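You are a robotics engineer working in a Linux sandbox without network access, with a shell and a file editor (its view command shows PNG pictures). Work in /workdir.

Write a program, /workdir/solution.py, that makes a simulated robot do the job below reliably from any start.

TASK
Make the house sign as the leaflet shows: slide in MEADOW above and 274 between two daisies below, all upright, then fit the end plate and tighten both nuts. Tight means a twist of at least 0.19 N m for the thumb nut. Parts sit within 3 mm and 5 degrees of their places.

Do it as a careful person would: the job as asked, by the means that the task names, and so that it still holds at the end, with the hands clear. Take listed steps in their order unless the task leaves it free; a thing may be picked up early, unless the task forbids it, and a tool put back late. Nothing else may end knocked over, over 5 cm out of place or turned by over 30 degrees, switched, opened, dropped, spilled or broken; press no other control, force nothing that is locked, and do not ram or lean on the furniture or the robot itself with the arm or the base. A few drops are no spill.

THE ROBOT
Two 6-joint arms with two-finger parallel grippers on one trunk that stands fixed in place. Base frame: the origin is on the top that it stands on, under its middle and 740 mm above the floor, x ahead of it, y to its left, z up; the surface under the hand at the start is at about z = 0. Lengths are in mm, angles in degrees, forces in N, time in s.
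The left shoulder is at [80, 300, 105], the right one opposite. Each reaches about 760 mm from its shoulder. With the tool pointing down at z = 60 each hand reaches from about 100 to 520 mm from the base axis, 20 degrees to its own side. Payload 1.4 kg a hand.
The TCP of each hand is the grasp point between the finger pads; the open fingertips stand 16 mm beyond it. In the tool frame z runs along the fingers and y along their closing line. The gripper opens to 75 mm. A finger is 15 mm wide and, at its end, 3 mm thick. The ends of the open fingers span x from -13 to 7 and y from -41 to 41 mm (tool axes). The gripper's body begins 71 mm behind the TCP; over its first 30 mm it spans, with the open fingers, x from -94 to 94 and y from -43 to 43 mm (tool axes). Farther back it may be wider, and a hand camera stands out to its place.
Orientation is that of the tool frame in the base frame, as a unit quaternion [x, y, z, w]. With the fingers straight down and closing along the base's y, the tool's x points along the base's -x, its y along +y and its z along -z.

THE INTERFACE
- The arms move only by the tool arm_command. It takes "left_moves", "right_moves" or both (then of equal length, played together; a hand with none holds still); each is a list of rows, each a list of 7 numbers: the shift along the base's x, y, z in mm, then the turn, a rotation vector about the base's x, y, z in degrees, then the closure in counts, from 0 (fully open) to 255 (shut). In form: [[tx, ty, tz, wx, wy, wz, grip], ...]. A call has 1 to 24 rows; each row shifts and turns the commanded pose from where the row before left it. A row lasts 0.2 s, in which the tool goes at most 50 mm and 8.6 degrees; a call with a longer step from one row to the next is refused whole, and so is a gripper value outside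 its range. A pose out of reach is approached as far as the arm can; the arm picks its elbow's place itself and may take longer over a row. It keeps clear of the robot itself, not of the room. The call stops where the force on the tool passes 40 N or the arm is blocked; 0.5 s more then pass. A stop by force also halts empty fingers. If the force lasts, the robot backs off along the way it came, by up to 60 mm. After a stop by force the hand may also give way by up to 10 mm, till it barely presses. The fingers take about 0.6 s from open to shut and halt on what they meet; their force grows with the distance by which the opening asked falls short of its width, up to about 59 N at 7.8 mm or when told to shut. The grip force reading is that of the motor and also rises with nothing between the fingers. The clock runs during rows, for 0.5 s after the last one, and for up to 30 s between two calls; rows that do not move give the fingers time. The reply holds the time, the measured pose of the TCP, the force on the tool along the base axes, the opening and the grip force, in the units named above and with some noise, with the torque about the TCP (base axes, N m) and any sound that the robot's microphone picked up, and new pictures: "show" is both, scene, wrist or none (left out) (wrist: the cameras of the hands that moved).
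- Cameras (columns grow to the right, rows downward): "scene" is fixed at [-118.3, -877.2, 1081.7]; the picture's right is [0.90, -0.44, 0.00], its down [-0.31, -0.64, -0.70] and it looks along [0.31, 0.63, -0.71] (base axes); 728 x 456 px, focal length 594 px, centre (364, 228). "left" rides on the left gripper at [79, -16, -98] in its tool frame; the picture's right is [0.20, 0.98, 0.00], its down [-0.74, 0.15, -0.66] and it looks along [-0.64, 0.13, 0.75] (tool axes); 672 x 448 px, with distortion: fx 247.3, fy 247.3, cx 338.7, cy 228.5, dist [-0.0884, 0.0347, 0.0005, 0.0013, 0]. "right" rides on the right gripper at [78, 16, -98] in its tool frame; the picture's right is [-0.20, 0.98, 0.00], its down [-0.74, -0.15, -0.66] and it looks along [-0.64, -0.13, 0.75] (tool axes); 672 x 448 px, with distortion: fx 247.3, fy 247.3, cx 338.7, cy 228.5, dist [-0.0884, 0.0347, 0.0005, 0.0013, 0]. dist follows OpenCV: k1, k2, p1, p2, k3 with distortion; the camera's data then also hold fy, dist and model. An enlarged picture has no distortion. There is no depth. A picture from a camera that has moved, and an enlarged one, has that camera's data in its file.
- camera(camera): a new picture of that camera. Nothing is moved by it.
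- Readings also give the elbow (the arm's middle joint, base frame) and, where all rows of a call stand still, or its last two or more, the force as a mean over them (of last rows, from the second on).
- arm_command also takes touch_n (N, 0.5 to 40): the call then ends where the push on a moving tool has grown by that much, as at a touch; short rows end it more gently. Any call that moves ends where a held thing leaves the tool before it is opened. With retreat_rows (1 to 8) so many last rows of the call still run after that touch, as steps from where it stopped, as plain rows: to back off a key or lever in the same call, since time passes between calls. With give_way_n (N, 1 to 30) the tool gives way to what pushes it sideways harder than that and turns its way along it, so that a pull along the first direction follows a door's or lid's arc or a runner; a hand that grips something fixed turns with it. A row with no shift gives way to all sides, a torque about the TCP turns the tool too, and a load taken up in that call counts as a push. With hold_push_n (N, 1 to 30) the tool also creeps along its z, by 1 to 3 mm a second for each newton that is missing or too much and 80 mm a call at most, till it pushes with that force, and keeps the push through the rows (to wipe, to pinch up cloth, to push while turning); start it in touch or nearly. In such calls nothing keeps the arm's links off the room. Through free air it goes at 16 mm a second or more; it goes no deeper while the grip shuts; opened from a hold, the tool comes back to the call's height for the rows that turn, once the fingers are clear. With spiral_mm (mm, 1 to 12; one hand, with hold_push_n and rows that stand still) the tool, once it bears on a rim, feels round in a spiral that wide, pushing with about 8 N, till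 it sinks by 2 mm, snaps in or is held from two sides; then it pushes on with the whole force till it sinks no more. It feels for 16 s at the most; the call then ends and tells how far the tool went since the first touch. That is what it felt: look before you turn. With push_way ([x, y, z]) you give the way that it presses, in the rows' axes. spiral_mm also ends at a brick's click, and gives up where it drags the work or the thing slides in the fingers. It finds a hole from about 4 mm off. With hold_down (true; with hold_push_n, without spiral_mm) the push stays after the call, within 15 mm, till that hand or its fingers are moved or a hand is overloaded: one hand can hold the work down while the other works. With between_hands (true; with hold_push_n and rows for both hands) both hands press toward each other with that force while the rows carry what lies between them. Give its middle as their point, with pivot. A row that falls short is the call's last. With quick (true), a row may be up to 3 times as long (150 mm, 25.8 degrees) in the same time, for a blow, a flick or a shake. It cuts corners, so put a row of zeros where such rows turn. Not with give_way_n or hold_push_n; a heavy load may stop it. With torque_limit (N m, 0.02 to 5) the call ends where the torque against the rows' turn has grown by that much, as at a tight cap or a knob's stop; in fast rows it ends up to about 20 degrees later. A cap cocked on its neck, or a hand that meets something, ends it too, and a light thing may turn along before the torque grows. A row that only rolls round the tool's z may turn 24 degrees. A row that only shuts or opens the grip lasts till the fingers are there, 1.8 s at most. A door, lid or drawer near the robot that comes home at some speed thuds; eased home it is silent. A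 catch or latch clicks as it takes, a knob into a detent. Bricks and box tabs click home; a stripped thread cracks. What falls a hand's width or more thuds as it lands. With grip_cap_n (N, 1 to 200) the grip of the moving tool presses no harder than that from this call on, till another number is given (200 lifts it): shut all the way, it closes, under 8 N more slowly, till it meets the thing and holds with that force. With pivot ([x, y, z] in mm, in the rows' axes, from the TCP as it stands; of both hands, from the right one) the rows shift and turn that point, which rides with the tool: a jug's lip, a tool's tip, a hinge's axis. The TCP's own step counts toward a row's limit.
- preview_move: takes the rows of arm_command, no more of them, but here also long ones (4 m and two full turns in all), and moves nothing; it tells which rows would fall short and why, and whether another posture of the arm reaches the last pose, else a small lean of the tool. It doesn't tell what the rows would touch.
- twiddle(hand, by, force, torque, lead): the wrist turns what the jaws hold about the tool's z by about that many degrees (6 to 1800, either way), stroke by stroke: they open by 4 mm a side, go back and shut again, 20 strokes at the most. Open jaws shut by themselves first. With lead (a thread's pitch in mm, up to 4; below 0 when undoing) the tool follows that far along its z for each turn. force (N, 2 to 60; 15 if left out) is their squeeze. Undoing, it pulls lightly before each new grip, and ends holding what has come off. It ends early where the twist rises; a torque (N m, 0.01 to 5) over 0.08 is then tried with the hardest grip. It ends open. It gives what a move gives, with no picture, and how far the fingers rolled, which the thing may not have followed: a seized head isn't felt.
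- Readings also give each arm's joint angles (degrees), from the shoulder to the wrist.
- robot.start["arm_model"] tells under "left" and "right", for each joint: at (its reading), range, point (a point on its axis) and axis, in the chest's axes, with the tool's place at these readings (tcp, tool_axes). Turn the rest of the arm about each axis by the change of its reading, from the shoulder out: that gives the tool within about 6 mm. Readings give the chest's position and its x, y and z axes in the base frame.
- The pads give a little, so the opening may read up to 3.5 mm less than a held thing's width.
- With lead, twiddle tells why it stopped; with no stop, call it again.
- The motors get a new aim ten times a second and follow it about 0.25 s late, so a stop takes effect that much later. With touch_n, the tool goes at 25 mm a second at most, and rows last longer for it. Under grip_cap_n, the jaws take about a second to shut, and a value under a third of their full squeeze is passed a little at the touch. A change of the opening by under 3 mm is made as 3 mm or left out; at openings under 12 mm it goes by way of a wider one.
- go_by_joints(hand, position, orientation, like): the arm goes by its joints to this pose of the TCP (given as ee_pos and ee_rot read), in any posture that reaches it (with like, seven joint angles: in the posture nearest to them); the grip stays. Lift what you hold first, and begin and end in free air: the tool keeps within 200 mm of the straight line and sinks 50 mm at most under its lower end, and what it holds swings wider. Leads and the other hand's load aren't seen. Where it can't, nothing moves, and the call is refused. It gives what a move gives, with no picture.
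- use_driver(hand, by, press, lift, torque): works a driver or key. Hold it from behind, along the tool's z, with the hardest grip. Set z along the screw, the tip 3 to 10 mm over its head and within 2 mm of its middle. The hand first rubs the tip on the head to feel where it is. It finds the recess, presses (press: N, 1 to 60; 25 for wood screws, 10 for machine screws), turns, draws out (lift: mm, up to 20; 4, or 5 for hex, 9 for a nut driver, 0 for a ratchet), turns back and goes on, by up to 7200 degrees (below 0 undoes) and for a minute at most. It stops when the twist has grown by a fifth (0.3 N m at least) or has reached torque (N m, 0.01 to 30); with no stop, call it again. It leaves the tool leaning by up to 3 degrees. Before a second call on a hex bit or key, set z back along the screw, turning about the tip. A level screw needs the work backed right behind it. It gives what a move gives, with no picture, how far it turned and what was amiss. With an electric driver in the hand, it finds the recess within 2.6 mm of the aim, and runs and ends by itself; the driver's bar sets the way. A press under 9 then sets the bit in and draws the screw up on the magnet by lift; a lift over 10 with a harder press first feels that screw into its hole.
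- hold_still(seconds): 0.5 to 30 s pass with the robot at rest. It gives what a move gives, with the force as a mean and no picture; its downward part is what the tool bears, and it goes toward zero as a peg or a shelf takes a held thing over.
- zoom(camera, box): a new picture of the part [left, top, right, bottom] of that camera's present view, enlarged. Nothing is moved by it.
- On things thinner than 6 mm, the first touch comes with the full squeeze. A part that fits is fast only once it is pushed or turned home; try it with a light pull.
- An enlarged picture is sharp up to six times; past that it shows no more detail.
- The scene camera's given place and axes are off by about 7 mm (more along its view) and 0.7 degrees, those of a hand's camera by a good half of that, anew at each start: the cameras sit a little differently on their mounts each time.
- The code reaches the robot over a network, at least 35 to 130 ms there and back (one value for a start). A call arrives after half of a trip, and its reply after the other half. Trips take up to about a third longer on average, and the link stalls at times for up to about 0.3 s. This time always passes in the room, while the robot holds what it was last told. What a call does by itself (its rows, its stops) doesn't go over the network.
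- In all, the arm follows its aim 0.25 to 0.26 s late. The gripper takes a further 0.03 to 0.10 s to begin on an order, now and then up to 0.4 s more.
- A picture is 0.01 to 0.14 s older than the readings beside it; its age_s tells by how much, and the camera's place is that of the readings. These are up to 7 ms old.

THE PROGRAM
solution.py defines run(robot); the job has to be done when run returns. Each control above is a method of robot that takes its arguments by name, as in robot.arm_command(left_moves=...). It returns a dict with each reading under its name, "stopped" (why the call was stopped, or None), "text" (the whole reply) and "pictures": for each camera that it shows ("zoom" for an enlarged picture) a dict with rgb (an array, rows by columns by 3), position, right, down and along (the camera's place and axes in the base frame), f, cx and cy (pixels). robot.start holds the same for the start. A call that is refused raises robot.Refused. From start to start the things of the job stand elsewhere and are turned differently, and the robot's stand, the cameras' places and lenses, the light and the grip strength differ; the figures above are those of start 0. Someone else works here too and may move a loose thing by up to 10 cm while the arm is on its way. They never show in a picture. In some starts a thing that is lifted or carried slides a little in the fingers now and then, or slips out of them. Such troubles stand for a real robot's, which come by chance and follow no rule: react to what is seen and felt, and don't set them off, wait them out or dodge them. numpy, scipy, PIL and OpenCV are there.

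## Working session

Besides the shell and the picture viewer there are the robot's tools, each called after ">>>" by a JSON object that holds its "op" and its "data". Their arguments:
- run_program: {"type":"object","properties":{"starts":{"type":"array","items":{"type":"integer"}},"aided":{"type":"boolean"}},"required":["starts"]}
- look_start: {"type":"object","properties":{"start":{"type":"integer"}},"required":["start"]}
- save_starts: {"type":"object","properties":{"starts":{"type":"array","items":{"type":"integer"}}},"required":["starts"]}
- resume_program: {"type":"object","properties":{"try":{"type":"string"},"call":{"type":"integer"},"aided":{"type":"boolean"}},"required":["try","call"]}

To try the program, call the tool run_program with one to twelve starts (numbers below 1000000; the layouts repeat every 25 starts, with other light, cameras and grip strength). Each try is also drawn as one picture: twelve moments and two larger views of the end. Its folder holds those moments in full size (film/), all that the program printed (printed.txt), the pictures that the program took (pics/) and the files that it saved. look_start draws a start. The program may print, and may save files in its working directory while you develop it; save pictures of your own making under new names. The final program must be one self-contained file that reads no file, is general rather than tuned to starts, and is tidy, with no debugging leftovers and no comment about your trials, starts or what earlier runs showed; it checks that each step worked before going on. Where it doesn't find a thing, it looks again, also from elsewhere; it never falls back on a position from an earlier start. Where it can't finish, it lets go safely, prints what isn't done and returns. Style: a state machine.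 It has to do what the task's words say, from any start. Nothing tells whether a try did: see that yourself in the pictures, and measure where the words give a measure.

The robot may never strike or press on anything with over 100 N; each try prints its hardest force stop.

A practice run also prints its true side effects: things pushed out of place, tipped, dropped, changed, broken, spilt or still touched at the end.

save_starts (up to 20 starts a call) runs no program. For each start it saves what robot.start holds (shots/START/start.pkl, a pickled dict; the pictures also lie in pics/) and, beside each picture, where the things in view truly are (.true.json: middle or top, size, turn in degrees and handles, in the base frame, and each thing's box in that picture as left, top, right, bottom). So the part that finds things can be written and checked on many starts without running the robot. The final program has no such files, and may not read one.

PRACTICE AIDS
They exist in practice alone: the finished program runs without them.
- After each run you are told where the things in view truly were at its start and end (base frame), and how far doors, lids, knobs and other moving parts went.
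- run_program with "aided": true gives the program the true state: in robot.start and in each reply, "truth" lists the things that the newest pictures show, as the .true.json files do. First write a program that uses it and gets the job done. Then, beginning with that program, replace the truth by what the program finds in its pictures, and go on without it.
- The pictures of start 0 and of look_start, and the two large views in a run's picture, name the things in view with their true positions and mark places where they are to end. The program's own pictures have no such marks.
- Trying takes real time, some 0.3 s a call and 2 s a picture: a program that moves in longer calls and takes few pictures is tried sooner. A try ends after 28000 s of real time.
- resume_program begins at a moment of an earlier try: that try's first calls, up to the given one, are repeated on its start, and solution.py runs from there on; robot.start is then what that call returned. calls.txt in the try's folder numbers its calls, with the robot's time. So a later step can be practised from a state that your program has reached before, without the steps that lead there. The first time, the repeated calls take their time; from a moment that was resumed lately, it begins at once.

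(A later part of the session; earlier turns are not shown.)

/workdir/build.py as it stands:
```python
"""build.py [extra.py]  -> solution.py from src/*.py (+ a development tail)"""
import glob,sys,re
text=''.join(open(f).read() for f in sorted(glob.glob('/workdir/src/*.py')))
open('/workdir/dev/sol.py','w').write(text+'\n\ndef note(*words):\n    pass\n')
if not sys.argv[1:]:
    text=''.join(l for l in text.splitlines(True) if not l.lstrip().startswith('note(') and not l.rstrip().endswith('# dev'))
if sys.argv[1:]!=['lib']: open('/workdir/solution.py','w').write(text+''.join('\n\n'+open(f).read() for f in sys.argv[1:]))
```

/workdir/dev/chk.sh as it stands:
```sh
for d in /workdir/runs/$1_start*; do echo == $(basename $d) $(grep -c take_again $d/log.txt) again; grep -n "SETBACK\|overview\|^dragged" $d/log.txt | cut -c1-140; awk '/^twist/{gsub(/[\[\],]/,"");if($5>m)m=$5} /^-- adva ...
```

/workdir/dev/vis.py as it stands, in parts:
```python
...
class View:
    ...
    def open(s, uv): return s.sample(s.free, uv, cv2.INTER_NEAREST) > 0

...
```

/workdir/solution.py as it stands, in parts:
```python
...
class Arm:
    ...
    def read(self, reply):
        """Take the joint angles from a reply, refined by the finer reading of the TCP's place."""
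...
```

```bash
cd /workdir; for d in runs/063_*; do echo == $d; sed -n '/^NEAR/,$p' $d/log.txt | grep -v "^measure\|^at \|^touch\|^-- \(choose\|approach\|carry\)\|^gap" | cut -c1-130; done
```

```text
== runs/063_start134
NEAR ['E']
grip right 35.00 41 14.92 [161.5 263.6   0. ]
-- drag E #72 319s
pressed [ 24.8 -31.4   0. ] [ 3.3 -1.4  1.7] 0.78 [1.1, -1.3, 11.0] 16.19
dragged [-17.2  15.9   2.1] 5.50 [-0.9, 3.6, 4.1]
caught up [-1.6 -2.1  1.8] 5.76 [-2.2, 2.2, 5.0]
grip left 35.00 0 0.82 [182.7 232.9   0. ]
-- grasp E #81 337s
lowered [0.9 0.1 0.2] 0.32 [-0.6, -0.8, 1.3]
lowered [0.8 0.5 0.8] 0.16 [-0.4, 2.1, 0.6]
== runs/063_start136
NEAR ['D', 'E']
grip left 55.00 -30 24.87 [153.5 280.1   0. ]
-- drag D #73 328s
pressed [ 31.6 -24.6   0. ] [ 2.8 -1.4  2.6] 0.53 [2.1, -1.9, 12.9] 19.26
dragged [-17.    9.3   2.9] 5.20 [-1.9, 2.1, 5.2]
caught up [-0.9 -1.5  3. ] 5.25 [-2.5, 1.6, 4.1]
grip left 35.00 -15 0.89 [184.  256.1   0. ]
-- grasp D #83 346s
lowered [ 0.6 -0.5  0.8] 0.24 [0.5, -0.8, 4.3]
lowered [ 0.2 -0.3  0.8] 0.15 [-1.2, -1.2, 3.4]
grip left 55.00 -30 inf [141.8 360.5   0. ]
-- drag E #95 395s
pressed [33.8 21.4  0. ] [2.6 0.8 2.4] 0.46 [1.2, 1.1, 12.3] 17.79
dragged [-16.4 -12.8   2.8] 5.51 [-2.5, -0.4, 4.0]
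caught up [1.8 1.7 2.8] 4.65 [-2.5, -1.4, 4.1]
grip left 35.00 -15 0.62 [174.8 383.5   0. ]
-- grasp E #104 410s
lowered [0.4 0.1 1.2] 0.15 [-0.8, 0.6, 3.4]
lowered [0.1 0.3 1. ] 0.35 [-1.0, 1.3, 2.3]
== runs/063_start139
NEAR ['O', 'W']
grip right 35.00 41 10.32 [151.8 262.5   0. ]
-- grasp O #72 312s
lowered [-0.5  2.7  4.2] 0.59 [0.2, -2.2, 1.3]
lowered [1.4 2.5 4.9] 0.57 [-0.5, 0.4, 2.2]
lowered [0.1 2.4 3. ] 0.60 [0.2, -0.3, 2.2]
grip left 35.00 0 0.27 [ 72.  139.4   0. ]
-- grasp W #87 334s
lowered [-1.1 -0.5  0.5] 0.26 [0.2, -0.6, 0.9]
lowered [-0.1  0.3 -0.2] 0.08 [-0.6, -0.4, 0.3]
== runs/063_start142
NEAR ['E', '2']
grip left 55.00 -30 12.42 [153.3 277.8   0. ]
-- drag E #56 247s
pressed [ 29.  -27.5   0. ] [ 4.3 -2.8  4.7] 0.38 [3.8, -3.0, 15.9] 20.57
dragged [-17.5  13.7   4.9] 6.26 [-2.6, 2.7, 4.2]
caught up [-1.4 -2.5  4.5] 5.70 [-3.3, 4.0, 6.4]
grip left 35.00 -15 2.48 [180.  251.2   0. ]
-- grasp E #65 266s
lowered [ 0.  -0.3  1.4] 0.25 [-0.8, -0.6, 4.1]
lowered [-0.6  0.6  1.4] 0.11 [0.5, 0.0, 3.1]
grip right 42.00 0 2.01 [ 152.5 -188.9    0. ]
-- grasp 2 #77 286s
lowered [ 0.2 -0.2 -0.6] 0.17 [-0.3, 0.5, 0.7]
lowered [ 0.2 -0.  -0.9] 0.21 [0.7, -0.2, -0.2]
== runs/063_start519
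NEAR ['2', 'W']
grip left 55.00 -30 inf [153.8 320.    0. ]
-- drag 2 #64 318s
pressed [ 57.5 -17.2   0. ] [-0.5 -0.  -4.4] 0.19 [-0.2, 0.5, 3.9] 21.10
dragged [-6.6  1.4 -4.2] 1.86 [-2.9, -0.4, 0.8]
grip left 42.00 -15 0.90 [202.6 304.2   0. ]
SETBACK the 2 tile is not seen where it was
-- recover 2 #73 334s
-- search 2 #74 335s
grip left 55.00 -30 inf [151.2 320.    0. ]
SETBACK the 2 tile is not seen where it was
-- recover 2 #77 373s
-- search 2 #78 373s
around v004 1.00/142 2 [154.7 260.4  -6.2]
grip left 55.00 -15 3.65 [154.7 260.4   0. ]
-- grasp 2 #87 392s
lowered [-1.1  0.8  1. ] 0.74 [0.8, -0.5, 4.4]
lowered [-0.4  0.3  1. ] 0.37 [0.2, 0.7, 2.9]
grip left 35.00 0 0.09 [117.1 135.7   0. ]
-- grasp W #98 406s
lowered [ 0.   0.7 -0.1] 0.35 [-0.3, -0.1, 0.8]
lowered [-0.9  0.1  0.2] 0.15 [0.9, -0.2, 0.4]
```

```bash
cd /workdir
echo '{}' > dev/cfg.json; python build.py dev/tail.py
```

```text
(no output)
```

>>> {"op": "run_program", "data": {"starts": [520,521,522,523,524]}}

```text
start 520: the program ran to its end; ended at 1095 s after 736 calls; force stops 0; side effects: none; picture: runs/064_start520/film.png
truly, at the start (base frame, mm): slate sign frame middle [324.0, 310.0, 19.0], turned -90.0 degrees; letter m tile middle [421.0, -42.0, 4.0], turned -64.0 degrees; letter e tile middle [64.0, 517.0, 4.0], turned 0.0 degrees; letter a tile middle [620.0, 601.0, 4.0], turned -136.0 degrees; letter d tile middle [473.0, 119.0, 4.0], turned 25.0 degrees; letter o tile middle [181.0, 269.0, 4.0], turned -63.0 degrees; letter w tile middle [360.0, 26.0, 4.0], turned 82.0 degrees; daisy tile middle [288.0, 700.0, 4.0], turned 33.0 degrees; number two tile middle [92.0, 128.0, 4.0], turned -54.0 degrees; number seven tile middle [442.0, 606.0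, 4.0], turned -165.0 degrees; number four tile middle [640.0, 3.0, 4.0], turned -48.0 degrees; daisy tile middle [267.0, 22.0, 4.0], turned 50.0 degrees; end plate middle [481.0, 331.0, 10.0], turned 8.0 degrees; thumb nut middle [467.0, 533.0, 7.0], turned -18.0 degrees; thumb nut middle [461.0, 204.0, 7.0], turned 179.0 degrees; sun picture tile middle [368.0, -267.0, 5.0], turned 2.0 degrees
truly, at the end (base frame, mm): slate sign frame middle [325.0, 310.0, 19.0], turned -90.0 degrees; letter m tile middle [357.0, 398.0, 18.0], turned -90.0 degrees; letter e tile middle [358.0, 364.0, 18.0], turned -90.0 degrees; letter a tile middle [358.0, 329.0, 18.0], turned -90.0 degrees; letter d tile middle [358.0, 294.0, 18.0], turned -90.0 degrees; letter o tile middle [358.0, 259.0, 18.0], turned -90.0 degrees; letter w tile middle [359.0, 224.0, 18.0], turned -90.0 degrees; daisy tile middle [291.0, 395.0, 18.0], turned -90.0 degrees; number two tile middle [292.0, 353.0, 18.0], turned -90.0 degrees; number seven tile middle [291.0, 311.0, 18.0], turned -90.0 degrees; number four tile middle [292.0, 269.0, 18.0], turned -90.0 degrees; daisy tile middle [292.0, 227.0, 18.0], turned -90.0 degrees; end plate middle [325.0, 178.0, 28.0], turned 90.0 degrees; thumb nut middle [258.0, 179.0, 32.0], turned -142.0 degrees; thumb nut middle [392.0, 179.0, 32.0], turned -56.0 degrees; pennant picture tile middle [274.0, -455.0, 5.0], turned -94.0 degrees
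The sign is assembled and both nuts are tight.

start 521: the program ran to its end; ended at 1137 s after 721 calls; force stops 0; side effects: none; picture: runs/064_start521/film.png
truly, at the start (base frame, mm): slate sign frame middle [328.0, 125.0, 19.0], turned -89.0 degrees; letter m tile middle [473.0, -185.0, 4.0], turned 58.0 degrees; letter e tile middle [120.0, 37.0, 4.0], turned -138.0 degrees; letter a tile middle [138.0, 221.0, 4.0], turned 159.0 degrees; letter d tile middle [93.0, -111.0, 4.0], turned -64.0 degrees; letter o tile middle [287.0, 448.0, 4.0], turned -119.0 degrees; letter w tile middle [267.0, -158.0, 4.0], turned -7.0 degrees; daisy tile middle [312.0, 350.0, 4.0], turned 145.0 degrees; number two tile middle [473.0, -32.0, 4.0], turned 14.0 degrees; number seven tile middle [526.0, 403.0, 4.0], turned 178.0 degrees; number four tile middle [428.0, -329.0, 4.0], turned -84.0 degrees; daisy tile middle [384.0, -139.0, 4.0], turned -13.0 degrees; end plate middle [476.0, 125.0, 10.0], turned 161.0 degrees; thumb nut middle [500.0, 270.0, 7.0], turned -80.0 degrees; thumb nut middle [345.0, -77.0, 7.0], turned 177.0 degrees; number five tile middle [369.0, 430.0, 4.0], turned -94.0 degrees
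truly, at the end (base frame, mm): slate sign frame middle [329.0, 125.0, 19.0], turned -89.0 degrees; letter m tile middle [359.0, 214.0, 18.0], turned -89.0 degrees; letter e tile middle [360.0, 179.0, 18.0], turned -89.0 degrees; letter a tile middle [362.0, 145.0, 18.0], turned -89.0 degrees; letter d tile middle [363.0, 110.0, 18.0], turned -89.0 degrees; letter o tile middle [363.0, 75.0, 18.0], turned -89.0 degrees; letter w tile middle [364.0, 40.0, 18.0], turned -89.0 degrees; daisy tile middle [298.0, 42.0, 18.0], turned -89.0 degrees; number two tile middle [295.0, 167.0, 18.0], turned -89.0 degrees; number seven tile middle [296.0, 125.0, 18.0], turned -89.0 degrees; number four tile middle [297.0, 84.0, 18.0], turned -89.0 degrees; daisy tile middle [294.0, 209.0, 18.0], turned -89.0 degrees; end plate middle [332.0, -7.0, 28.0], turned 91.0 degrees; thumb nut middle [265.0, -8.0, 32.0], turned -142.0 degrees; thumb nut middle [399.0, -4.0, 32.0], turned -82.0 degrees; goldfish picture tile middle [274.0, -561.0, 5.0], turned 177.0 degrees
The sign is assembled and both nuts are tight.

start 522: the program ran to its end; ended at 1177 s after 750 calls; force stops 0; side effects: none; picture: runs/064_start522/film.png
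truly, at the start (base frame, mm): slate sign frame middle [347.0, 198.0, 19.0], turned -90.0 degrees; letter m tile middle [123.0, -64.0, 4.0], turned 32.0 degrees; letter e tile middle [181.0, 314.0, 4.0], turned -92.0 degrees; letter a tile middle [289.0, 431.0, 4.0], turned 169.0 degrees; letter d tile middle [548.0, -81.0, 4.0], turned 142.0 degrees; letter o tile middle [124.0, 448.0, 4.0], turned 49.0 degrees; letter w tile middle [267.0, -18.0, 4.0], turned 160.0 degrees; daisy tile middle [413.0, 603.0, 4.0], turned -81.0 degrees; number two tile middle [407.0, -8.0, 4.0], turned 101.0 degrees; number seven tile middle [449.0, 488.0, 4.0], turned 162.0 degrees; number four tile middle [263.0, -142.0, 4.0], turned -28.0 degrees; daisy tile middle [457.0, -221.0, 4.0], turned 135.0 degrees; end plate middle [480.0, 204.0, 10.0], turned -1.0 degrees; thumb nut middle [484.0, 324.0, 7.0], turned -60.0 degrees; thumb nut middle [464.0, 76.0, 7.0], turned 37.0 degrees; sun picture tile middle [368.0, -367.0, 5.0], turned 2.0 degrees
truly, at the end (base frame, mm): slate sign frame middle [347.0, 198.0, 19.0], turned -90.0 degrees; letter e tile middle [380.0, 251.0, 18.0], turned -90.0 degrees; letter a tile middle [380.0, 216.0, 18.0], turned -90.0 degrees; letter o tile middle [380.0, 147.0, 18.0], turned -90.0 degrees; letter w tile middle [380.0, 112.0, 18.0], turned -90.0 degrees; daisy tile middle [314.0, 283.0, 18.0], turned -90.0 degrees; number two tile middle [314.0, 241.0, 18.0], turned -90.0 degrees; number seven tile middle [313.0, 199.0, 18.0], turned -90.0 degrees; daisy tile middle [313.0, 116.0, 18.0], turned -90.0 degrees; end plate middle [346.0, 66.0, 28.0], turned -90.0 degrees; thumb nut middle [413.0, 66.0, 32.0], turned 72.0 degrees; thumb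 nut middle [279.0, 67.0, 32.0], turned -28.0 degrees; pennant picture tile middle [274.0, -555.0, 5.0], turned -94.0 degrees; goldfish picture tile middle [274.0, -461.0, 5.0], turned 177.0 degrees; lighthouse picture tile middle [368.0, -555.0, 5.0], turned -4.0 degrees; starfish picture tile middle [368.0, -461.0, 5.0], turned -93.0 degrees
The sign is assembled and both nuts are tight.

start 523: the program ran to its end; ended at 1092 s after 726 calls; force stops 0; side effects: none; picture: runs/064_start523/film.png
truly, at the start (base frame, mm): slate sign frame middle [274.0, -40.0, 19.0], turned -90.0 degrees; letter m tile middle [179.0, -382.0, 4.0], turned 94.0 degrees; letter e tile middle [7.0, 169.0, 4.0], turned 128.0 degrees; letter a tile middle [436.0, 244.0, 4.0], turned -28.0 degrees; letter d tile middle [465.0, -456.0, 4.0], turned 113.0 degrees; letter o tile middle [161.0, 186.0, 4.0], turned 156.0 degrees; letter w tile middle [88.0, -148.0, 4.0], turned 92.0 degrees; daisy tile middle [254.0, 351.0, 4.0], turned 16.0 degrees; number two tile middle [357.0, -262.0, 4.0], turned -152.0 degrees; number seven tile middle [315.0, 197.0, 4.0], turned -146.0 degrees; number four tile middle [346.0, -349.0, 4.0], turned -172.0 degrees; daisy tile middle [443.0, -302.0, 4.0], turned 121.0 degrees; end plate middle [431.0, -25.0, 10.0], turned 3.0 degrees; thumb nut middle [391.0, 146.0, 7.0], turned -74.0 degrees; thumb nut middle [439.0, -147.0, 7.0], turned -49.0 degrees; number five tile middle [319.0, 280.0, 4.0], turned -94.0 degrees
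truly, at the end (base frame, mm): slate sign frame middle [274.0, -40.0, 19.0], turned -90.0 degrees; letter m tile middle [307.0, 48.0, 18.0], turned -90.0 degrees; letter e tile middle [307.0, 13.0, 18.0], turned -90.0 degrees; letter a tile middle [308.0, -21.0, 18.0], turned -90.0 degrees; letter d tile middle [307.0, -56.0, 18.0], turned -90.0 degrees; letter o tile middle [307.0, -91.0, 18.0], turned -90.0 degrees; letter w tile middle [307.0, -126.0, 18.0], turned -90.0 degrees; daisy tile middle [241.0, 45.0, 18.0], turned -90.0 degrees; number two tile middle [241.0, 3.0, 18.0], turned -90.0 degrees; number seven tile middle [241.0, -39.0, 18.0], turned -90.0 degrees; number four tile middle [240.0, -81.0, 18.0], turned -90.0 degrees; daisy tile middle [240.0, -122.0, 18.0], turned -90.0 degrees; end plate middle [274.0, -171.0, 28.0], turned -90.0 degrees; thumb nut middle [207.0, -171.0, 32.0], turned -108.0 degrees; thumb nut middle [341.0, -171.0, 32.0], turned -32.0 degrees; sail picture tile middle [224.0, -617.0, 5.0], turned -85.0 degrees
The sign is assembled and both nuts are tight.

start 524: the program ran to its end; ended at 1293 s after 857 calls; force stops 0; side effects: none; picture: runs/064_start524/film.png
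truly, at the start (base frame, mm): slate sign frame middle [242.0, 76.0, 19.0], turned 166.0 degrees; letter m tile middle [369.0, -119.0, 4.0], turned -22.0 degrees; letter e tile middle [211.0, 312.0, 4.0], turned 91.0 degrees; letter a tile middle [183.0, 233.0, 4.0], turned 96.0 degrees; letter d tile middle [394.0, -251.0, 4.0], turned 83.0 degrees; letter o tile middle [464.0, 311.0, 4.0], turned -69.0 degrees; letter w tile middle [390.0, -335.0, 4.0], turned 84.0 degrees; daisy tile middle [171.0, 389.0, 4.0], turned 155.0 degrees; number two tile middle [253.0, -161.0, 4.0], turned -33.0 degrees; number seven tile middle [562.0, 358.0, 4.0], turned 39.0 degrees; number four tile middle [471.0, -292.0, 4.0], turned 150.0 degrees; daisy tile middle [521.0, -377.0, 4.0], turned 32.0 degrees; end plate middle [466.0, 19.0, 10.0], turned -5.0 degrees; thumb nut middle [466.0, 135.0, 7.0], turned -84.0 degrees; thumb nut middle [439.0, -181.0, 7.0], turned -171.0 degrees; number five tile middle [369.0, 330.0, 4.0], turned -94.0 degrees
truly, at the end (base frame, mm): slate sign frame middle [242.0, 76.0, 19.0], turned 166.0 degrees; letter m tile middle [319.0, 23.0, 18.0], turned 166.0 degrees; letter e tile middle [285.0, 31.0, 18.0], turned 166.0 degrees; letter a tile middle [252.0, 40.0, 18.0], turned 166.0 degrees; letter d tile middle [218.0, 49.0, 18.0], turned 166.0 degrees; letter o tile middle [184.0, 57.0, 18.0], turned 166.0 degrees; letter w tile middle [150.0, 66.0, 18.0], turned 166.0 degrees; daisy tile middle [170.0, 129.0, 18.0], turned 166.0 degrees; number two tile middle [291.0, 98.0, 18.0], turned 166.0 degrees; number seven tile middle [251.0, 109.0, 18.0], turned 166.0 degrees; number four tile middle [210.0, 119.0, 18.0], turned 166.0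 degrees; daisy tile middle [332.0, 88.0, 18.0], turned 166.0 degrees; end plate middle [114.0, 110.0, 28.0], turned -14.0 degrees; thumb nut middle [131.0, 173.0, 32.0], turned -17.0 degrees; thumb nut middle [98.0, 44.0, 32.0], turned -157.0 degrees; sail picture tile middle [274.0, -567.0, 5.0], turned -85.0 degrees
The sign is assembled and both nuts are tight.
```

```bash
cd /workdir
bash dev/chk.sh 064; grep -h "^caught\|^pressed" runs/064_*/log.txt
```

```text
== 064_start520 0 again
76:dragged [16.7  3.9  1.3] 5.40 [5.5, 1.8, 3.0]
334:dragged [18.   9.3  9.5] 5.87 [4.0, 2.5, 2.1]
twist 0.41; twist 0.38; 
== 064_start521 1 again
twist 0.44; twist 0.48; 
== 064_start522 0 again
249:SETBACK the daisy tile is not seen in the frame
twist 0.43; twist 0.43; 
== 064_start523 0 again
twist 0.44; twist 0.42; 
== 064_start524 0 again
382:SETBACK the daisy tile is not seen where it was
twist 0.37; twist 0.35; 
pressed [-100.     2.8    0. ] [7.1 5.2 2. ] 4.00 [-2.1, -1.9, 3.5] 48.09
caught up [-1.1  1.8  1.1] 5.74 [3.1, 1.1, 3.7]
pressed [-85.5 -51.8   0. ] [7.6 5.2 8.9] 3.25 [-2.7, -1.5, 2.0] 34.13
caught up [-1.   0.3  9.6] 5.52 [2.3, 1.2, 1.9]
```

>>> {"op": "run_program", "data": {"starts": [537,562,587,644,669]}}

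```text
start 537: the program ran to its end; ended at 1622 s after 975 calls; force stops 0; side effects: none; picture: runs/065_start537/film.png
truly, at the start (base frame, mm): slate sign frame middle [401.0, 136.0, 19.0], turned 84.0 degrees; letter m tile middle [213.0, 79.0, 4.0], turned 95.0 degrees; letter e tile middle [632.0, 69.0, 4.0], turned -33.0 degrees; letter a tile middle [633.0, -87.0, 4.0], turned 91.0 degrees; letter d tile middle [352.0, -97.0, 4.0], turned 130.0 degrees; letter o tile middle [742.0, 140.0, 4.0], turned -119.0 degrees; letter w tile middle [128.0, -47.0, 4.0], turned 152.0 degrees; daisy tile middle [757.0, 14.0, 4.0], turned -79.0 degrees; number two tile middle [79.0, 110.0, 4.0], turned 56.0 degrees; number seven tile middle [722.0, -302.0, 4.0], turned 116.0 degrees; number four tile middle [138.0, -210.0, 4.0], turned 65.0 degrees; daisy tile middle [218.0, -20.0, 4.0], turned 147.0 degrees; end plate middle [390.0, -192.0, 10.0], turned -89.0 degrees; thumb nut middle [543.0, -172.0, 7.0], turned -128.0 degrees; thumb nut middle [263.0, -190.0, 7.0], turned 142.0 degrees; leaflet middle [433.0, -350.0, 133.0], turned 180.0 degrees
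truly, at the end (base frame, mm): slate sign frame middle [401.0, 136.0, 19.0], turned 84.0 degrees; letter m tile middle [359.0, 52.0, 18.0], turned 84.0 degrees; letter e tile middle [363.0, 86.0, 18.0], turned 84.0 degrees; letter a tile middle [366.0, 121.0, 18.0], turned 84.0 degrees; letter d tile middle [370.0, 155.0, 18.0], turned 84.0 degrees; letter o tile middle [374.0, 190.0, 18.0], turned 84.0 degrees; letter w tile middle [377.0, 225.0, 18.0], turned 84.0 degrees; daisy tile middle [425.0, 48.0, 18.0], turned 84.0 degrees; number two tile middle [430.0, 90.0, 18.0], turned 84.0 degrees; number seven tile middle [434.0, 131.0, 18.0], turned 84.0 degrees; number four tile middle [439.0, 173.0, 18.0], turned 84.0 degrees; daisy tile middle [443.0, 214.0, 18.0], turned 84.0 degrees; end plate middle [415.0, 267.0, 28.0], turned 84.0 degrees; thumb nut middle [481.0, 259.0, 32.0], turned -35.0 degrees; thumb nut middle [348.0, 273.0, 32.0], turned 120.0 degrees; leaflet middle [433.0, -351.0, 133.0], turned 179.0 degrees
The sign is assembled and both nuts are tight.

start 562: the program ran to its end; ended at 1486 s after 943 calls; force stops 0; side effects: none; picture: runs/065_start562/film.png
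truly, at the start (base frame, mm): slate sign frame middle [401.0, 136.0, 19.0], turned 84.0 degrees; letter m tile middle [213.0, 79.0, 4.0], turned 95.0 degrees; letter e tile middle [632.0, 69.0, 4.0], turned -33.0 degrees; letter a tile middle [633.0, -87.0, 4.0], turned 91.0 degrees; letter d tile middle [352.0, -97.0, 4.0], turned 130.0 degrees; letter o tile middle [742.0, 140.0, 4.0], turned -119.0 degrees; letter w tile middle [128.0, -47.0, 4.0], turned 152.0 degrees; daisy tile middle [757.0, 14.0, 4.0], turned -79.0 degrees; number two tile middle [79.0, 110.0, 4.0], turned 56.0 degrees; number seven tile middle [722.0, -302.0, 4.0], turned 116.0 degrees; number four tile middle [138.0, -210.0, 4.0], turned 65.0 degrees; daisy tile middle [218.0, -20.0, 4.0], turned 147.0 degrees; end plate middle [390.0, -192.0, 10.0], turned -89.0 degrees; thumb nut middle [543.0, -172.0, 7.0], turned -128.0 degrees; thumb nut middle [263.0, -190.0, 7.0], turned 142.0 degrees; leaflet middle [433.0, -350.0, 133.0], turned 180.0 degrees
truly, at the end (base frame, mm): slate sign frame middle [400.0, 136.0, 19.0], turned 84.0 degrees; letter m tile middle [359.0, 52.0, 18.0], turned 84.0 degrees; letter e tile middle [362.0, 86.0, 18.0], turned 85.0 degrees; letter a tile middle [366.0, 121.0, 18.0], turned 85.0 degrees; letter d tile middle [369.0, 155.0, 18.0], turned 85.0 degrees; letter o tile middle [373.0, 190.0, 18.0], turned 85.0 degrees; letter w tile middle [377.0, 225.0, 18.0], turned 85.0 degrees; daisy tile middle [442.0, 214.0, 18.0], turned 85.0 degrees; number two tile middle [429.0, 90.0, 18.0], turned 85.0 degrees; number seven tile middle [434.0, 131.0, 18.0], turned 85.0 degrees; number four tile middle [438.0, 173.0, 18.0], turned 85.0 degrees; daisy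 tile middle [425.0, 48.0, 18.0], turned 85.0 degrees; end plate middle [415.0, 267.0, 28.0], turned 84.0 degrees; thumb nut middle [347.0, 273.0, 32.0], turned -95.0 degrees; thumb nut middle [481.0, 259.0, 32.0], turned 45.0 degrees; leaflet middle [437.0, -348.0, 133.0], turned 179.0 degrees
The sign is assembled and both nuts are tight.

start 587: the program ran to its end; ended at 1340 s after 867 calls; force stops 0; side effects: none; picture: runs/065_start587/film.png
truly, at the start (base frame, mm): slate sign frame middle [401.0, 136.0, 19.0], turned 84.0 degrees; letter m tile middle [213.0, 79.0, 4.0], turned 95.0 degrees; letter e tile middle [632.0, 69.0, 4.0], turned -33.0 degrees; letter a tile middle [633.0, -87.0, 4.0], turned 91.0 degrees; letter d tile middle [352.0, -97.0, 4.0], turned 130.0 degrees; letter o tile middle [742.0, 140.0, 4.0], turned -119.0 degrees; letter w tile middle [128.0, -47.0, 4.0], turned 152.0 degrees; daisy tile middle [757.0, 14.0, 4.0], turned -79.0 degrees; number two tile middle [79.0, 110.0, 4.0], turned 56.0 degrees; number seven tile middle [722.0, -302.0, 4.0], turned 116.0 degrees; number four tile middle [138.0, -210.0, 4.0], turned 65.0 degrees; daisy tile middle [218.0, -20.0, 4.0], turned 147.0 degrees; end plate middle [390.0, -192.0, 10.0], turned -89.0 degrees; thumb nut middle [543.0, -172.0, 7.0], turned -128.0 degrees; thumb nut middle [263.0, -190.0, 7.0], turned 142.0 degrees; leaflet middle [433.0, -348.0, 133.0], turned 179.0 degrees
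truly, at the end (base frame, mm): slate sign frame middle [401.0, 136.0, 19.0], turned 84.0 degrees; letter m tile middle [359.0, 52.0, 18.0], turned 84.0 degrees; letter e tile middle [362.0, 86.0, 18.0], turned 84.0 degrees; letter a tile middle [366.0, 121.0, 18.0], turned 84.0 degrees; letter d tile middle [370.0, 155.0, 18.0], turned 84.0 degrees; letter o tile middle [374.0, 190.0, 18.0], turned 84.0 degrees; letter w tile middle [377.0, 225.0, 18.0], turned 84.0 degrees; daisy tile middle [443.0, 214.0, 18.0], turned 84.0 degrees; number two tile middle [430.0, 90.0, 18.0], turned 84.0 degrees; number seven tile middle [434.0, 131.0, 18.0], turned 84.0 degrees; number four tile middle [438.0, 173.0, 18.0], turned 84.0 degrees; daisy tile middle [425.0, 48.0, 18.0], turned 84.0 degrees; end plate middle [414.0, 266.0, 28.0], turned 84.0 degrees; thumb nut middle [481.0, 259.0, 32.0], turned 138.0 degrees; thumb nut middle [348.0, 273.0, 32.0], turned -171.0 degrees; leaflet middle [435.0, -348.0, 133.0], turned 179.0 degrees
The sign is assembled and both nuts are tight.

start 644: the program ran to its end; ended at 1083 s after 715 calls; force stops 0; side effects: none; picture: runs/065_start644/film.png
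truly, at the start (base frame, mm): slate sign frame middle [337.0, 324.0, 19.0], turned -89.0 degrees; letter m tile middle [233.0, -109.0, 4.0], turned 141.0 degrees; letter e tile middle [566.0, 607.0, 4.0], turned 0.0 degrees; letter a tile middle [101.0, 534.0, 4.0], turned -11.0 degrees; letter o tile middle [232.0, 589.0, 4.0], turned 85.0 degrees; letter w tile middle [115.0, 133.0, 4.0], turned -145.0 degrees; daisy tile middle [191.0, 401.0, 4.0], turned -144.0 degrees; number two tile middle [152.0, 317.0, 4.0], turned -176.0 degrees; number seven tile middle [509.0, 681.0, 4.0], turned 79.0 degrees; number four tile middle [583.0, 53.0, 4.0], turned 158.0 degrees; daisy tile middle [362.0, -46.0, 4.0], turned 34.0 degrees; end plate middle [479.0, 310.0, 10.0], turned 1.0 degrees; thumb nut middle [495.0, 455.0, 7.0], turned 13.0 degrees; thumb nut middle [472.0, 200.0, 7.0], turned -6.0 degrees; sun picture tile middle [368.0, -267.0, 5.0], turned 2.0 degrees; cloud picture tile middle [462.0, -267.0, 5.0], turned -177.0 degrees
truly, at the end (base frame, mm): slate sign frame middle [337.0, 324.0, 19.0], turned -89.0 degrees; letter m tile middle [368.0, 413.0, 18.0], turned -89.0 degrees; letter e tile middle [369.0, 378.0, 18.0], turned -89.0 degrees; letter a tile middle [369.0, 343.0, 18.0], turned -89.0 degrees; letter d tile middle [370.0, 309.0, 18.0], turned -89.0 degrees; letter o tile middle [371.0, 274.0, 18.0], turned -89.0 degrees; letter w tile middle [372.0, 239.0, 18.0], turned -89.0 degrees; daisy tile middle [302.0, 408.0, 18.0], turned -89.0 degrees; number two tile middle [303.0, 366.0, 18.0], turned -89.0 degrees; number seven tile middle [305.0, 324.0, 18.0], turned -89.0 degrees; number four tile middle [306.0, 283.0, 18.0], turned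 -89.0 degrees; daisy tile middle [306.0, 241.0, 18.0], turned -89.0 degrees; end plate middle [340.0, 192.0, 28.0], turned 91.0 degrees; thumb nut middle [273.0, 192.0, 32.0], turned -82.0 degrees; thumb nut middle [407.0, 195.0, 32.0], turned 155.0 degrees; pennant picture tile middle [274.0, -455.0, 5.0], turned -94.0 degrees
The sign is assembled and both nuts are tight.

start 669: the program ran to its end; ended at 1154 s after 767 calls; force stops 0; side effects: none; picture: runs/065_start669/film.png
truly, at the start (base frame, mm): slate sign frame middle [337.0, 324.0, 19.0], turned -89.0 degrees; letter m tile middle [233.0, -109.0, 4.0], turned 141.0 degrees; letter e tile middle [566.0, 607.0, 4.0], turned 0.0 degrees; letter a tile middle [101.0, 534.0, 4.0], turned -11.0 degrees; letter d tile middle [293.0, 42.0, 4.0], turned -84.0 degrees; letter o tile middle [232.0, 589.0, 4.0], turned 85.0 degrees; letter w tile middle [115.0, 133.0, 4.0], turned -145.0 degrees; daisy tile middle [191.0, 401.0, 4.0], turned -144.0 degrees; number two tile middle [152.0, 317.0, 4.0], turned -176.0 degrees; number seven tile middle [509.0, 681.0, 4.0], turned 79.0 degrees; number four tile middle [583.0, 53.0, 4.0], turned 158.0 degrees; daisy tile middle [362.0, -46.0, 4.0], turned 34.0 degrees; end plate middle [479.0, 310.0, 10.0], turned 1.0 degrees; thumb nut middle [495.0, 455.0, 7.0], turned 13.0 degrees; thumb nut middle [472.0, 200.0, 7.0], turned -6.0 degrees; sun picture tile middle [368.0, -267.0, 5.0], turned 2.0 degrees
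truly, at the end (base frame, mm): slate sign frame middle [337.0, 324.0, 19.0], turned -89.0 degrees; letter m tile middle [368.0, 413.0, 18.0], turned -89.0 degrees; letter e tile middle [369.0, 378.0, 18.0], turned -89.0 degrees; letter a tile middle [369.0, 343.0, 18.0], turned -89.0 degrees; letter d tile middle [370.0, 309.0, 18.0], turned -89.0 degrees; letter o tile middle [372.0, 274.0, 18.0], turned -89.0 degrees; letter w tile middle [372.0, 239.0, 18.0], turned -89.0 degrees; daisy tile middle [302.0, 408.0, 18.0], turned -89.0 degrees; number two tile middle [303.0, 366.0, 18.0], turned -89.0 degrees; number seven tile middle [304.0, 324.0, 18.0], turned -89.0 degrees; number four tile middle [305.0, 283.0, 18.0], turned -89.0 degrees; daisy tile middle [306.0, 241.0, 18.0], turned -89.0 degrees; end plate middle [339.0, 192.0, 28.0], turned 91.0 degrees; thumb nut middle [273.0, 192.0, 32.0], turned -52.0 degrees; thumb nut middle [407.0, 195.0, 32.0], turned 154.0 degrees; pennant picture tile middle [274.0, -455.0, 5.0], turned -94.0 degrees
The sign is assembled and both nuts are tight.
```

```bash
cd /workdir; bash dev/chk.sh 065 | cut -c1-110; python build.py; cp solution.py tmp/final_066.py; md5sum solution.py; diff tmp/final_056.py solution.py; python -m pyflakes solution.py 2>/dev/null | head; python -c "import ast;ast.parse(open('/workdir/solution.py').read())"; grep -n "note(\|open(\|# dev\|pickle\|truth" solution.py
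```

```text
== 065_start537 0 again
16:SETBACK the left arm stopped: stopped in row 1 (left hand): the held thing left the tool; the commanded pos
202:dragged [16.1 -2.7  3.2] 5.92 [3.5, -0.9, 2.0]
219:dragged [12.8 -4.3  3.3] 3.78 [3.2, -0.9, 1.8]
312:SETBACK the daisy tile is not seen where it was
325:dragged [13.1 -4.6  3. ] 5.30 [3.5, -0.9, 1.7]
348:SETBACK the left arm stopped: stopped in row 5 (left hand): the held thing left the tool; the commanded po
424:dragged [ 7.3 -1.3 -2.1] 3.79 [2.7, 0.2, 0.9]
444:dragged [ 9.7 -6.9  1.7] 4.56 [-3.2, -2.4, 3.0]
452:SETBACK the right arm has no free way
465:dragged [ 9.1 -0.8  3.3] 3.31 [4.3, 1.0, 1.4]
477:dragged [13.8  4.6  2.9] 4.24 [3.7, 2.2, 2.0]
526:SETBACK the 4 tile is not seen where it was
534:SETBACK the right arm stopped: a move fell short
twist 0.35; twist 0.39; 
== 065_start562 0 again
39:SETBACK the E tile is not seen where it was
52:SETBACK the fingers missed the E tile
192:dragged [17.6 -3.8  4.2] 6.32 [4.3, -0.7, 2.2]
349:dragged [11.7 -7.2  2.4] 5.61 [3.7, 0.2, 2.3]
361:dragged [ 5.8 -4.2 -3.5] 2.33 [4.0, 1.6, 1.0]
366:SETBACK the 7 tile is not seen where it was
381:dragged [ 7.5 -5.8 -2.7] 2.88 [5.8, 2.3, -0.1]
390:SETBACK the 7 tile is not seen where it was
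402:SETBACK the 7 tile is not seen where it was
418:dragged [15.3  5.6  3.6] 5.89 [3.2, 1.3, 3.3]
517:dragged [12.8 -7.1  2.5] 5.78 [3.1, -0.5, 1.7]
617:SETBACK the left arm stopped: stopped in row 1 (left hand): the held thing left the tool; the commanded po
twist 0.4; twist 0.41; 
== 065_start587 0 again
99:SETBACK the fingers missed the A tile
105:SETBACK the A tile is not seen where it was
192:dragged [17.6 -2.9  3.3] 6.08 [1.1, -0.7, 2.3]
348:dragged [10.6 -4.2  3.1] 4.90 [3.9, 0.7, 1.9]
368:dragged [18.2  1.7  1.3] 6.01 [2.9, 0.3, 2.3]
471:dragged [12.1 -6.6  4. ] 5.67 [3.7, -1.5, 0.9]
twist 0.35; twist 0.37; 
== 065_start644 0 again
169:SETBACK the W tile is not seen where it was
244:dragged [-20.1   1.1   3.7] 5.30 [-2.6, 1.2, 3.7]
371:SETBACK the fingers met something on the way down
twist 0.44; twist 0.35; 
== 065_start669 1 again
234:dragged [-19.2  -0.2   3.3] 5.48 [-3.5, 1.4, 3.1]
421:SETBACK the left arm stopped: stopped in row 5 (left hand): the held thing left the tool; the commanded po
508:SETBACK the left arm stopped: stopped in row 5 (left hand): the held thing left the tool; the commanded po
twist 0.41; twist 0.37; 
b0a99b95671c5866cf3197833f585959  solution.py
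1681c1681,1683
<         """The least effort of setting a fingertip on a thing's top and the grip for it, by a random search that narrows."""
---
>         """The least effort of setting a fingertip on a thing's top and the grip for it, by a random search that narrows.
> 
>         Far off, the near side of the top saves reach; close by, where the arm presses harder, its middle holds best."""
1682a1685
>         off_centre = (12 - shape.half.min()) * (apart(mark.pose, shift(*arm.base)) > 450)
1691c1694
<             cost += length(spots - (12 - shape.half.min()) * turn(2, headings)[:, :2, 0]) / 15 + gap / 40
---
>             cost += length(spots - off_centre * turn(2, headings)[:, :2, 0]) / 15 + gap / 40
2095c2098,2099
<         may_drag = not isinstance(self.mark, Perch) and self.visits["drag"] < 3 or not np.isfinite(effort)
---
>         drags_left = 2 + effort / 6 + self.visits["recover"] - self.visits["drag"]
>         may_drag = not isinstance(self.mark, Perch) and drags_left > 0 or not np.isfinite(effort)
2174c2178
<         """Press a fingertip on the thing and draw it toward the arm; the farther out, the more the arm gives."""
---
>         """Press a fingertip on the thing and draw it along; the arm gives under the press and lags behind the pull."""
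2176c2180
<         press = 28 if 180 - tilt_of(tool) > np.mean(SLICK_LEANS) else np.clip(apart(tool, shift(*arm.base)) / 40, 10, 15)
---
>         press = 28 if 180 - tilt_of(tool) > np.mean(SLICK_LEANS) else np.clip(apart(tool, shift(*arm.base)) / 40, 8, 15)
2182a2187,2190
>         lag = arm.miss(shift(*self.pull[-1]) @ tool)[0] * (1, 1, 0)
>         onward = arm.solve(shift(*(self.pull[-1] - np.linspace(0, lag, 5) - press * Z).T) @ tool)
>         if 15 < length(lag) < 35 and not np.isnan(onward).any():
>             arm.follow(onward, free=False)
```

>>> {"op": "run_program", "data": {"starts": [710,711,712,713,714]}}

```text
start 710: the program ran to its end; ended at 1107 s after 747 calls; force stops 0; side effects: none; picture: runs/066_start710/film.png
truly, at the start (base frame, mm): slate sign frame middle [219.0, 528.0, 19.0], turned -176.0 degrees; letter m tile middle [425.0, 267.0, 4.0], turned 151.0 degrees; letter e tile middle [451.0, 716.0, 4.0], turned -88.0 degrees; letter a tile middle [146.0, 673.0, 4.0], turned -179.0 degrees; letter d tile middle [306.0, 364.0, 4.0], turned -58.0 degrees; letter o tile middle [97.0, 750.0, 4.0], turned 66.0 degrees; daisy tile middle [299.0, 698.0, 4.0], turned 170.0 degrees; number two tile middle [389.0, 117.0, 4.0], turned 38.0 degrees; number seven tile middle [545.0, 721.0, 4.0], turned 85.0 degrees; number four tile middle [199.0, 113.0, 4.0], turned 31.0 degrees; daisy tile middle [143.0, 202.0, 4.0], turned -21.0 degrees; end plate middle [460.0, 444.0, 10.0], turned 0.0 degrees; thumb nut middle [425.0, 606.0, 7.0], turned -49.0 degrees; thumb nut middle [455.0, 169.0, 7.0], turned -180.0 degrees; starfish picture tile middle [368.0, -261.0, 5.0], turned -93.0 degrees; lighthouse picture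 tile middle [368.0, -355.0, 5.0], turned -4.0 degrees
truly, at the end (base frame, mm): slate sign frame middle [218.0, 529.0, 19.0], turned -176.0 degrees; letter m tile middle [309.0, 502.0, 18.0], turned -176.0 degrees; letter e tile middle [274.0, 499.0, 18.0], turned -176.0 degrees; letter a tile middle [239.0, 497.0, 18.0], turned -176.0 degrees; letter d tile middle [204.0, 495.0, 18.0], turned -176.0 degrees; letter o tile middle [170.0, 492.0, 18.0], turned -176.0 degrees; letter w tile middle [135.0, 490.0, 18.0], turned -176.0 degrees; daisy tile middle [301.0, 567.0, 18.0], turned -176.0 degrees; number two tile middle [259.0, 564.0, 18.0], turned -176.0 degrees; number seven tile middle [217.0, 562.0, 18.0], turned -176.0 degrees; number four tile middle [176.0, 559.0, 18.0], turned -176.0 degrees; daisy tile middle [134.0, 557.0, 18.0], turned -176.0 degrees; end plate middle [87.0, 520.0, 28.0], turned 4.0 degrees; thumb nut middle [83.0, 587.0, 32.0], turned 113.0 degrees; thumb nut middle [92.0, 453.0, 32.0], turned -69.0 degrees; pennant picture tile middle [274.0, -355.0, 5.0], turned -94.0 degrees
The sign is assembled and both nuts are tight.

start 711: the program ran to its end; ended at 1137 s after 722 calls; force stops 0; side effects: none; picture: runs/066_start711/film.png
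truly, at the start (base frame, mm): slate sign frame middle [337.0, 339.0, 19.0], turned -86.0 degrees; letter m tile middle [229.0, 131.0, 4.0], turned -76.0 degrees; letter e tile middle [143.0, 359.0, 4.0], turned 11.0 degrees; letter a tile middle [459.0, 660.0, 4.0], turned -39.0 degrees; letter d tile middle [155.0, 278.0, 4.0], turned 176.0 degrees; letter o tile middle [247.0, 648.0, 4.0], turned -155.0 degrees; letter w tile middle [400.0, 68.0, 4.0], turned 36.0 degrees; daisy tile middle [562.0, 613.0, 4.0], turned -112.0 degrees; number two tile middle [205.0, -62.0, 4.0], turned -68.0 degrees; number seven tile middle [459.0, 562.0, 4.0], turned -81.0 degrees; number four tile middle [627.0, -56.0, 4.0], turned 132.0 degrees; daisy tile middle [344.0, -33.0, 4.0], turned 152.0 degrees; end plate middle [477.0, 347.0, 10.0], turned -5.0 degrees; thumb nut middle [503.0, 482.0, 7.0], turned 58.0 degrees; thumb nut middle [460.0, 142.0, 7.0], turned -113.0 degrees; sun picture tile middle [368.0, -267.0, 5.0], turned 2.0 degrees
truly, at the end (base frame, mm): slate sign frame middle [337.0, 339.0, 19.0], turned -86.0 degrees; letter m tile middle [363.0, 430.0, 18.0], turned -86.0 degrees; letter e tile middle [366.0, 395.0, 18.0], turned -86.0 degrees; letter a tile middle [368.0, 360.0, 18.0], turned -86.0 degrees; letter d tile middle [371.0, 326.0, 18.0], turned -86.0 degrees; letter o tile middle [373.0, 291.0, 18.0], turned -86.0 degrees; letter w tile middle [377.0, 256.0, 18.0], turned -86.0 degrees; daisy tile middle [311.0, 255.0, 18.0], turned -86.0 degrees; number two tile middle [301.0, 380.0, 18.0], turned -86.0 degrees; number seven tile middle [304.0, 338.0, 18.0], turned -86.0 degrees; number four tile middle [307.0, 296.0, 18.0], turned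 -86.0 degrees; daisy tile middle [298.0, 421.0, 18.0], turned -86.0 degrees; end plate middle [347.0, 208.0, 28.0], turned -86.0 degrees; thumb nut middle [280.0, 204.0, 32.0], turned 156.0 degrees; thumb nut middle [413.0, 214.0, 32.0], turned 24.0 degrees; pennant picture tile middle [274.0, -455.0, 5.0], turned -94.0 degrees
The sign is assembled and both nuts are tight.

start 712: the program ran to its end; ended at 1422 s after 880 calls; force stops 0; side effects: none; picture: runs/066_start712/film.png
truly, at the start (base frame, mm): slate sign frame middle [401.0, 136.0, 19.0], turned 84.0 degrees; letter m tile middle [213.0, 79.0, 4.0], turned 95.0 degrees; letter e tile middle [632.0, 69.0, 4.0], turned -33.0 degrees; letter a tile middle [633.0, -87.0, 4.0], turned 91.0 degrees; letter d tile middle [352.0, -97.0, 4.0], turned 130.0 degrees; letter o tile middle [742.0, 140.0, 4.0], turned -119.0 degrees; letter w tile middle [128.0, -47.0, 4.0], turned 152.0 degrees; daisy tile middle [757.0, 14.0, 4.0], turned -79.0 degrees; number two tile middle [79.0, 110.0, 4.0], turned 56.0 degrees; number seven tile middle [722.0, -302.0, 4.0], turned 116.0 degrees; number four tile middle [138.0, -210.0, 4.0], turned 65.0 degrees; daisy tile middle [218.0, -20.0, 4.0], turned 147.0 degrees; end plate middle [390.0, -192.0, 10.0], turned -89.0 degrees; thumb nut middle [543.0, -172.0, 7.0], turned -128.0 degrees; thumb nut middle [263.0, -190.0, 7.0], turned 142.0 degrees; leaflet middle [433.0, -348.0, 133.0], turned 179.0 degrees
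truly, at the end (base frame, mm): slate sign frame middle [401.0, 136.0, 19.0], turned 84.0 degrees; letter m tile middle [359.0, 51.0, 18.0], turned 84.0 degrees; letter e tile middle [362.0, 86.0, 18.0], turned 84.0 degrees; letter a tile middle [366.0, 121.0, 18.0], turned 84.0 degrees; letter d tile middle [369.0, 155.0, 18.0], turned 84.0 degrees; letter o tile middle [373.0, 190.0, 18.0], turned 84.0 degrees; letter w tile middle [377.0, 225.0, 18.0], turned 84.0 degrees; daisy tile middle [443.0, 214.0, 18.0], turned 84.0 degrees; number two tile middle [430.0, 90.0, 18.0], turned 84.0 degrees; number seven tile middle [434.0, 131.0, 18.0], turned 84.0 degrees; number four tile middle [438.0, 173.0, 18.0], turned 84.0 degrees; daisy tile middle [425.0, 48.0, 18.0], turned 84.0 degrees; end plate middle [415.0, 266.0, 28.0], turned 84.0 degrees; thumb nut middle [481.0, 259.0, 32.0], turned 152.0 degrees; thumb nut middle [348.0, 273.0, 32.0], turned 153.0 degrees; leaflet middle [436.0, -348.0, 133.0], turned 178.0 degrees
The sign is assembled and both nuts are tight.

start 713: the program ran to its end; ended at 1199 s after 779 calls; force stops 0; side effects: none; picture: runs/066_start713/film.png
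truly, at the start (base frame, mm): slate sign frame middle [332.0, 214.0, 19.0], turned -92.0 degrees; letter e tile middle [292.0, 493.0, 4.0], turned -100.0 degrees; letter a tile middle [375.0, 447.0, 4.0], turned -46.0 degrees; letter d tile middle [366.0, -36.0, 4.0], turned -131.0 degrees; letter o tile middle [184.0, 264.0, 4.0], turned 52.0 degrees; letter w tile middle [159.0, 89.0, 4.0], turned -112.0 degrees; daisy tile middle [192.0, 376.0, 4.0], turned 76.0 degrees; number two tile middle [492.0, -11.0, 4.0], turned 30.0 degrees; number seven tile middle [476.0, 470.0, 4.0], turned 163.0 degrees; number four tile middle [446.0, -142.0, 4.0], turned -107.0 degrees; daisy tile middle [342.0, -177.0, 4.0], turned -46.0 degrees; end plate middle [470.0, 233.0, 10.0], turned -9.0 degrees; thumb nut middle [478.0, 347.0, 7.0], turned -93.0 degrees; thumb nut middle [501.0, 102.0, 7.0], turned -158.0 degrees; sun picture tile middle [368.0, -367.0, 5.0], turned 2.0 degrees; cloud picture tile middle [462.0, -367.0, 5.0], turned -177.0 degrees
truly, at the end (base frame, mm): slate sign frame middle [333.0, 214.0, 19.0], turned -92.0 degrees; letter m tile middle [368.0, 301.0, 18.0], turned -92.0 degrees; letter e tile middle [367.0, 267.0, 18.0], turned -92.0 degrees; letter a tile middle [367.0, 232.0, 18.0], turned -92.0 degrees; letter d tile middle [365.0, 197.0, 18.0], turned -92.0 degrees; letter o tile middle [364.0, 162.0, 18.0], turned -92.0 degrees; letter w tile middle [363.0, 127.0, 18.0], turned -92.0 degrees; daisy tile middle [298.0, 132.0, 18.0], turned -92.0 degrees; number two tile middle [301.0, 258.0, 18.0], turned -92.0 degrees; number seven tile middle [300.0, 216.0, 18.0], turned -92.0 degrees; number four tile middle [298.0, 174.0, 18.0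], turned -92.0 degrees; daisy tile middle [302.0, 300.0, 18.0], turned -92.0 degrees; end plate middle [330.0, 82.0, 28.0], turned -92.0 degrees; thumb nut middle [396.0, 81.0, 32.0], turned 42.0 degrees; thumb nut middle [262.0, 85.0, 32.0], turned -59.0 degrees; pennant picture tile middle [274.0, -555.0, 5.0], turned -94.0 degrees
The sign is assembled and both nuts are tight.

start 714: the program ran to its end; ended at 1217 s after 738 calls; force stops 0; side effects: none; picture: runs/066_start714/film.png
truly, at the start (base frame, mm): slate sign frame middle [341.0, 202.0, 19.0], turned -90.0 degrees; letter m tile middle [508.0, -109.0, 4.0], turned -144.0 degrees; letter e tile middle [603.0, 579.0, 4.0], turned 44.0 degrees; letter a tile middle [473.0, 489.0, 4.0], turned 168.0 degrees; letter d tile middle [393.0, -48.0, 4.0], turned 159.0 degrees; letter o tile middle [147.0, 260.0, 4.0], turned 179.0 degrees; letter w tile middle [67.0, 138.0, 4.0], turned -147.0 degrees; daisy tile middle [197.0, 397.0, 4.0], turned 175.0 degrees; number two tile middle [193.0, -44.0, 4.0], turned 66.0 degrees; number four tile middle [177.0, -172.0, 4.0], turned -138.0 degrees; daisy tile middle [413.0, -141.0, 4.0], turned -8.0 degrees; end plate middle [507.0, 179.0, 10.0], turned 0.0 degrees; thumb nut middle [491.0, 376.0, 7.0], turned 35.0 degrees; thumb nut middle [500.0, 45.0, 7.0], turned -84.0 degrees; sun picture tile middle [368.0, -367.0, 5.0], turned 2.0 degrees; cloud picture tile middle [462.0, -367.0, 5.0], turned -177.0 degrees
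truly, at the end (base frame, mm): slate sign frame middle [342.0, 201.0, 19.0], turned -90.0 degrees; letter m tile middle [375.0, 290.0, 18.0], turned -90.0 degrees; letter e tile middle [375.0, 255.0, 18.0], turned -90.0 degrees; letter a tile middle [375.0, 220.0, 18.0], turned -90.0 degrees; letter d tile middle [375.0, 185.0, 18.0], turned -90.0 degrees; letter o tile middle [375.0, 150.0, 18.0], turned -90.0 degrees; letter w tile middle [375.0, 116.0, 18.0], turned -90.0 degrees; daisy tile middle [309.0, 119.0, 18.0], turned -90.0 degrees; number two tile middle [309.0, 244.0, 18.0], turned -90.0 degrees; number seven tile middle [308.0, 203.0, 18.0], turned -90.0 degrees; number four tile middle [308.0, 161.0, 18.0], turned -90.0 degrees; daisy tile middle [309.0, 286.0, 18.0], turned -90.0 degrees; end plate middle [341.0, 70.0, 28.0], turned 90.0 degrees; thumb nut middle [409.0, 70.0, 32.0], turned -22.0 degrees; thumb nut middle [275.0, 71.0, 32.0], turned -138.0 degrees; pennant picture tile middle [274.0, -555.0, 5.0], turned -94.0 degrees
The sign is assembled and both nuts are tight.
```

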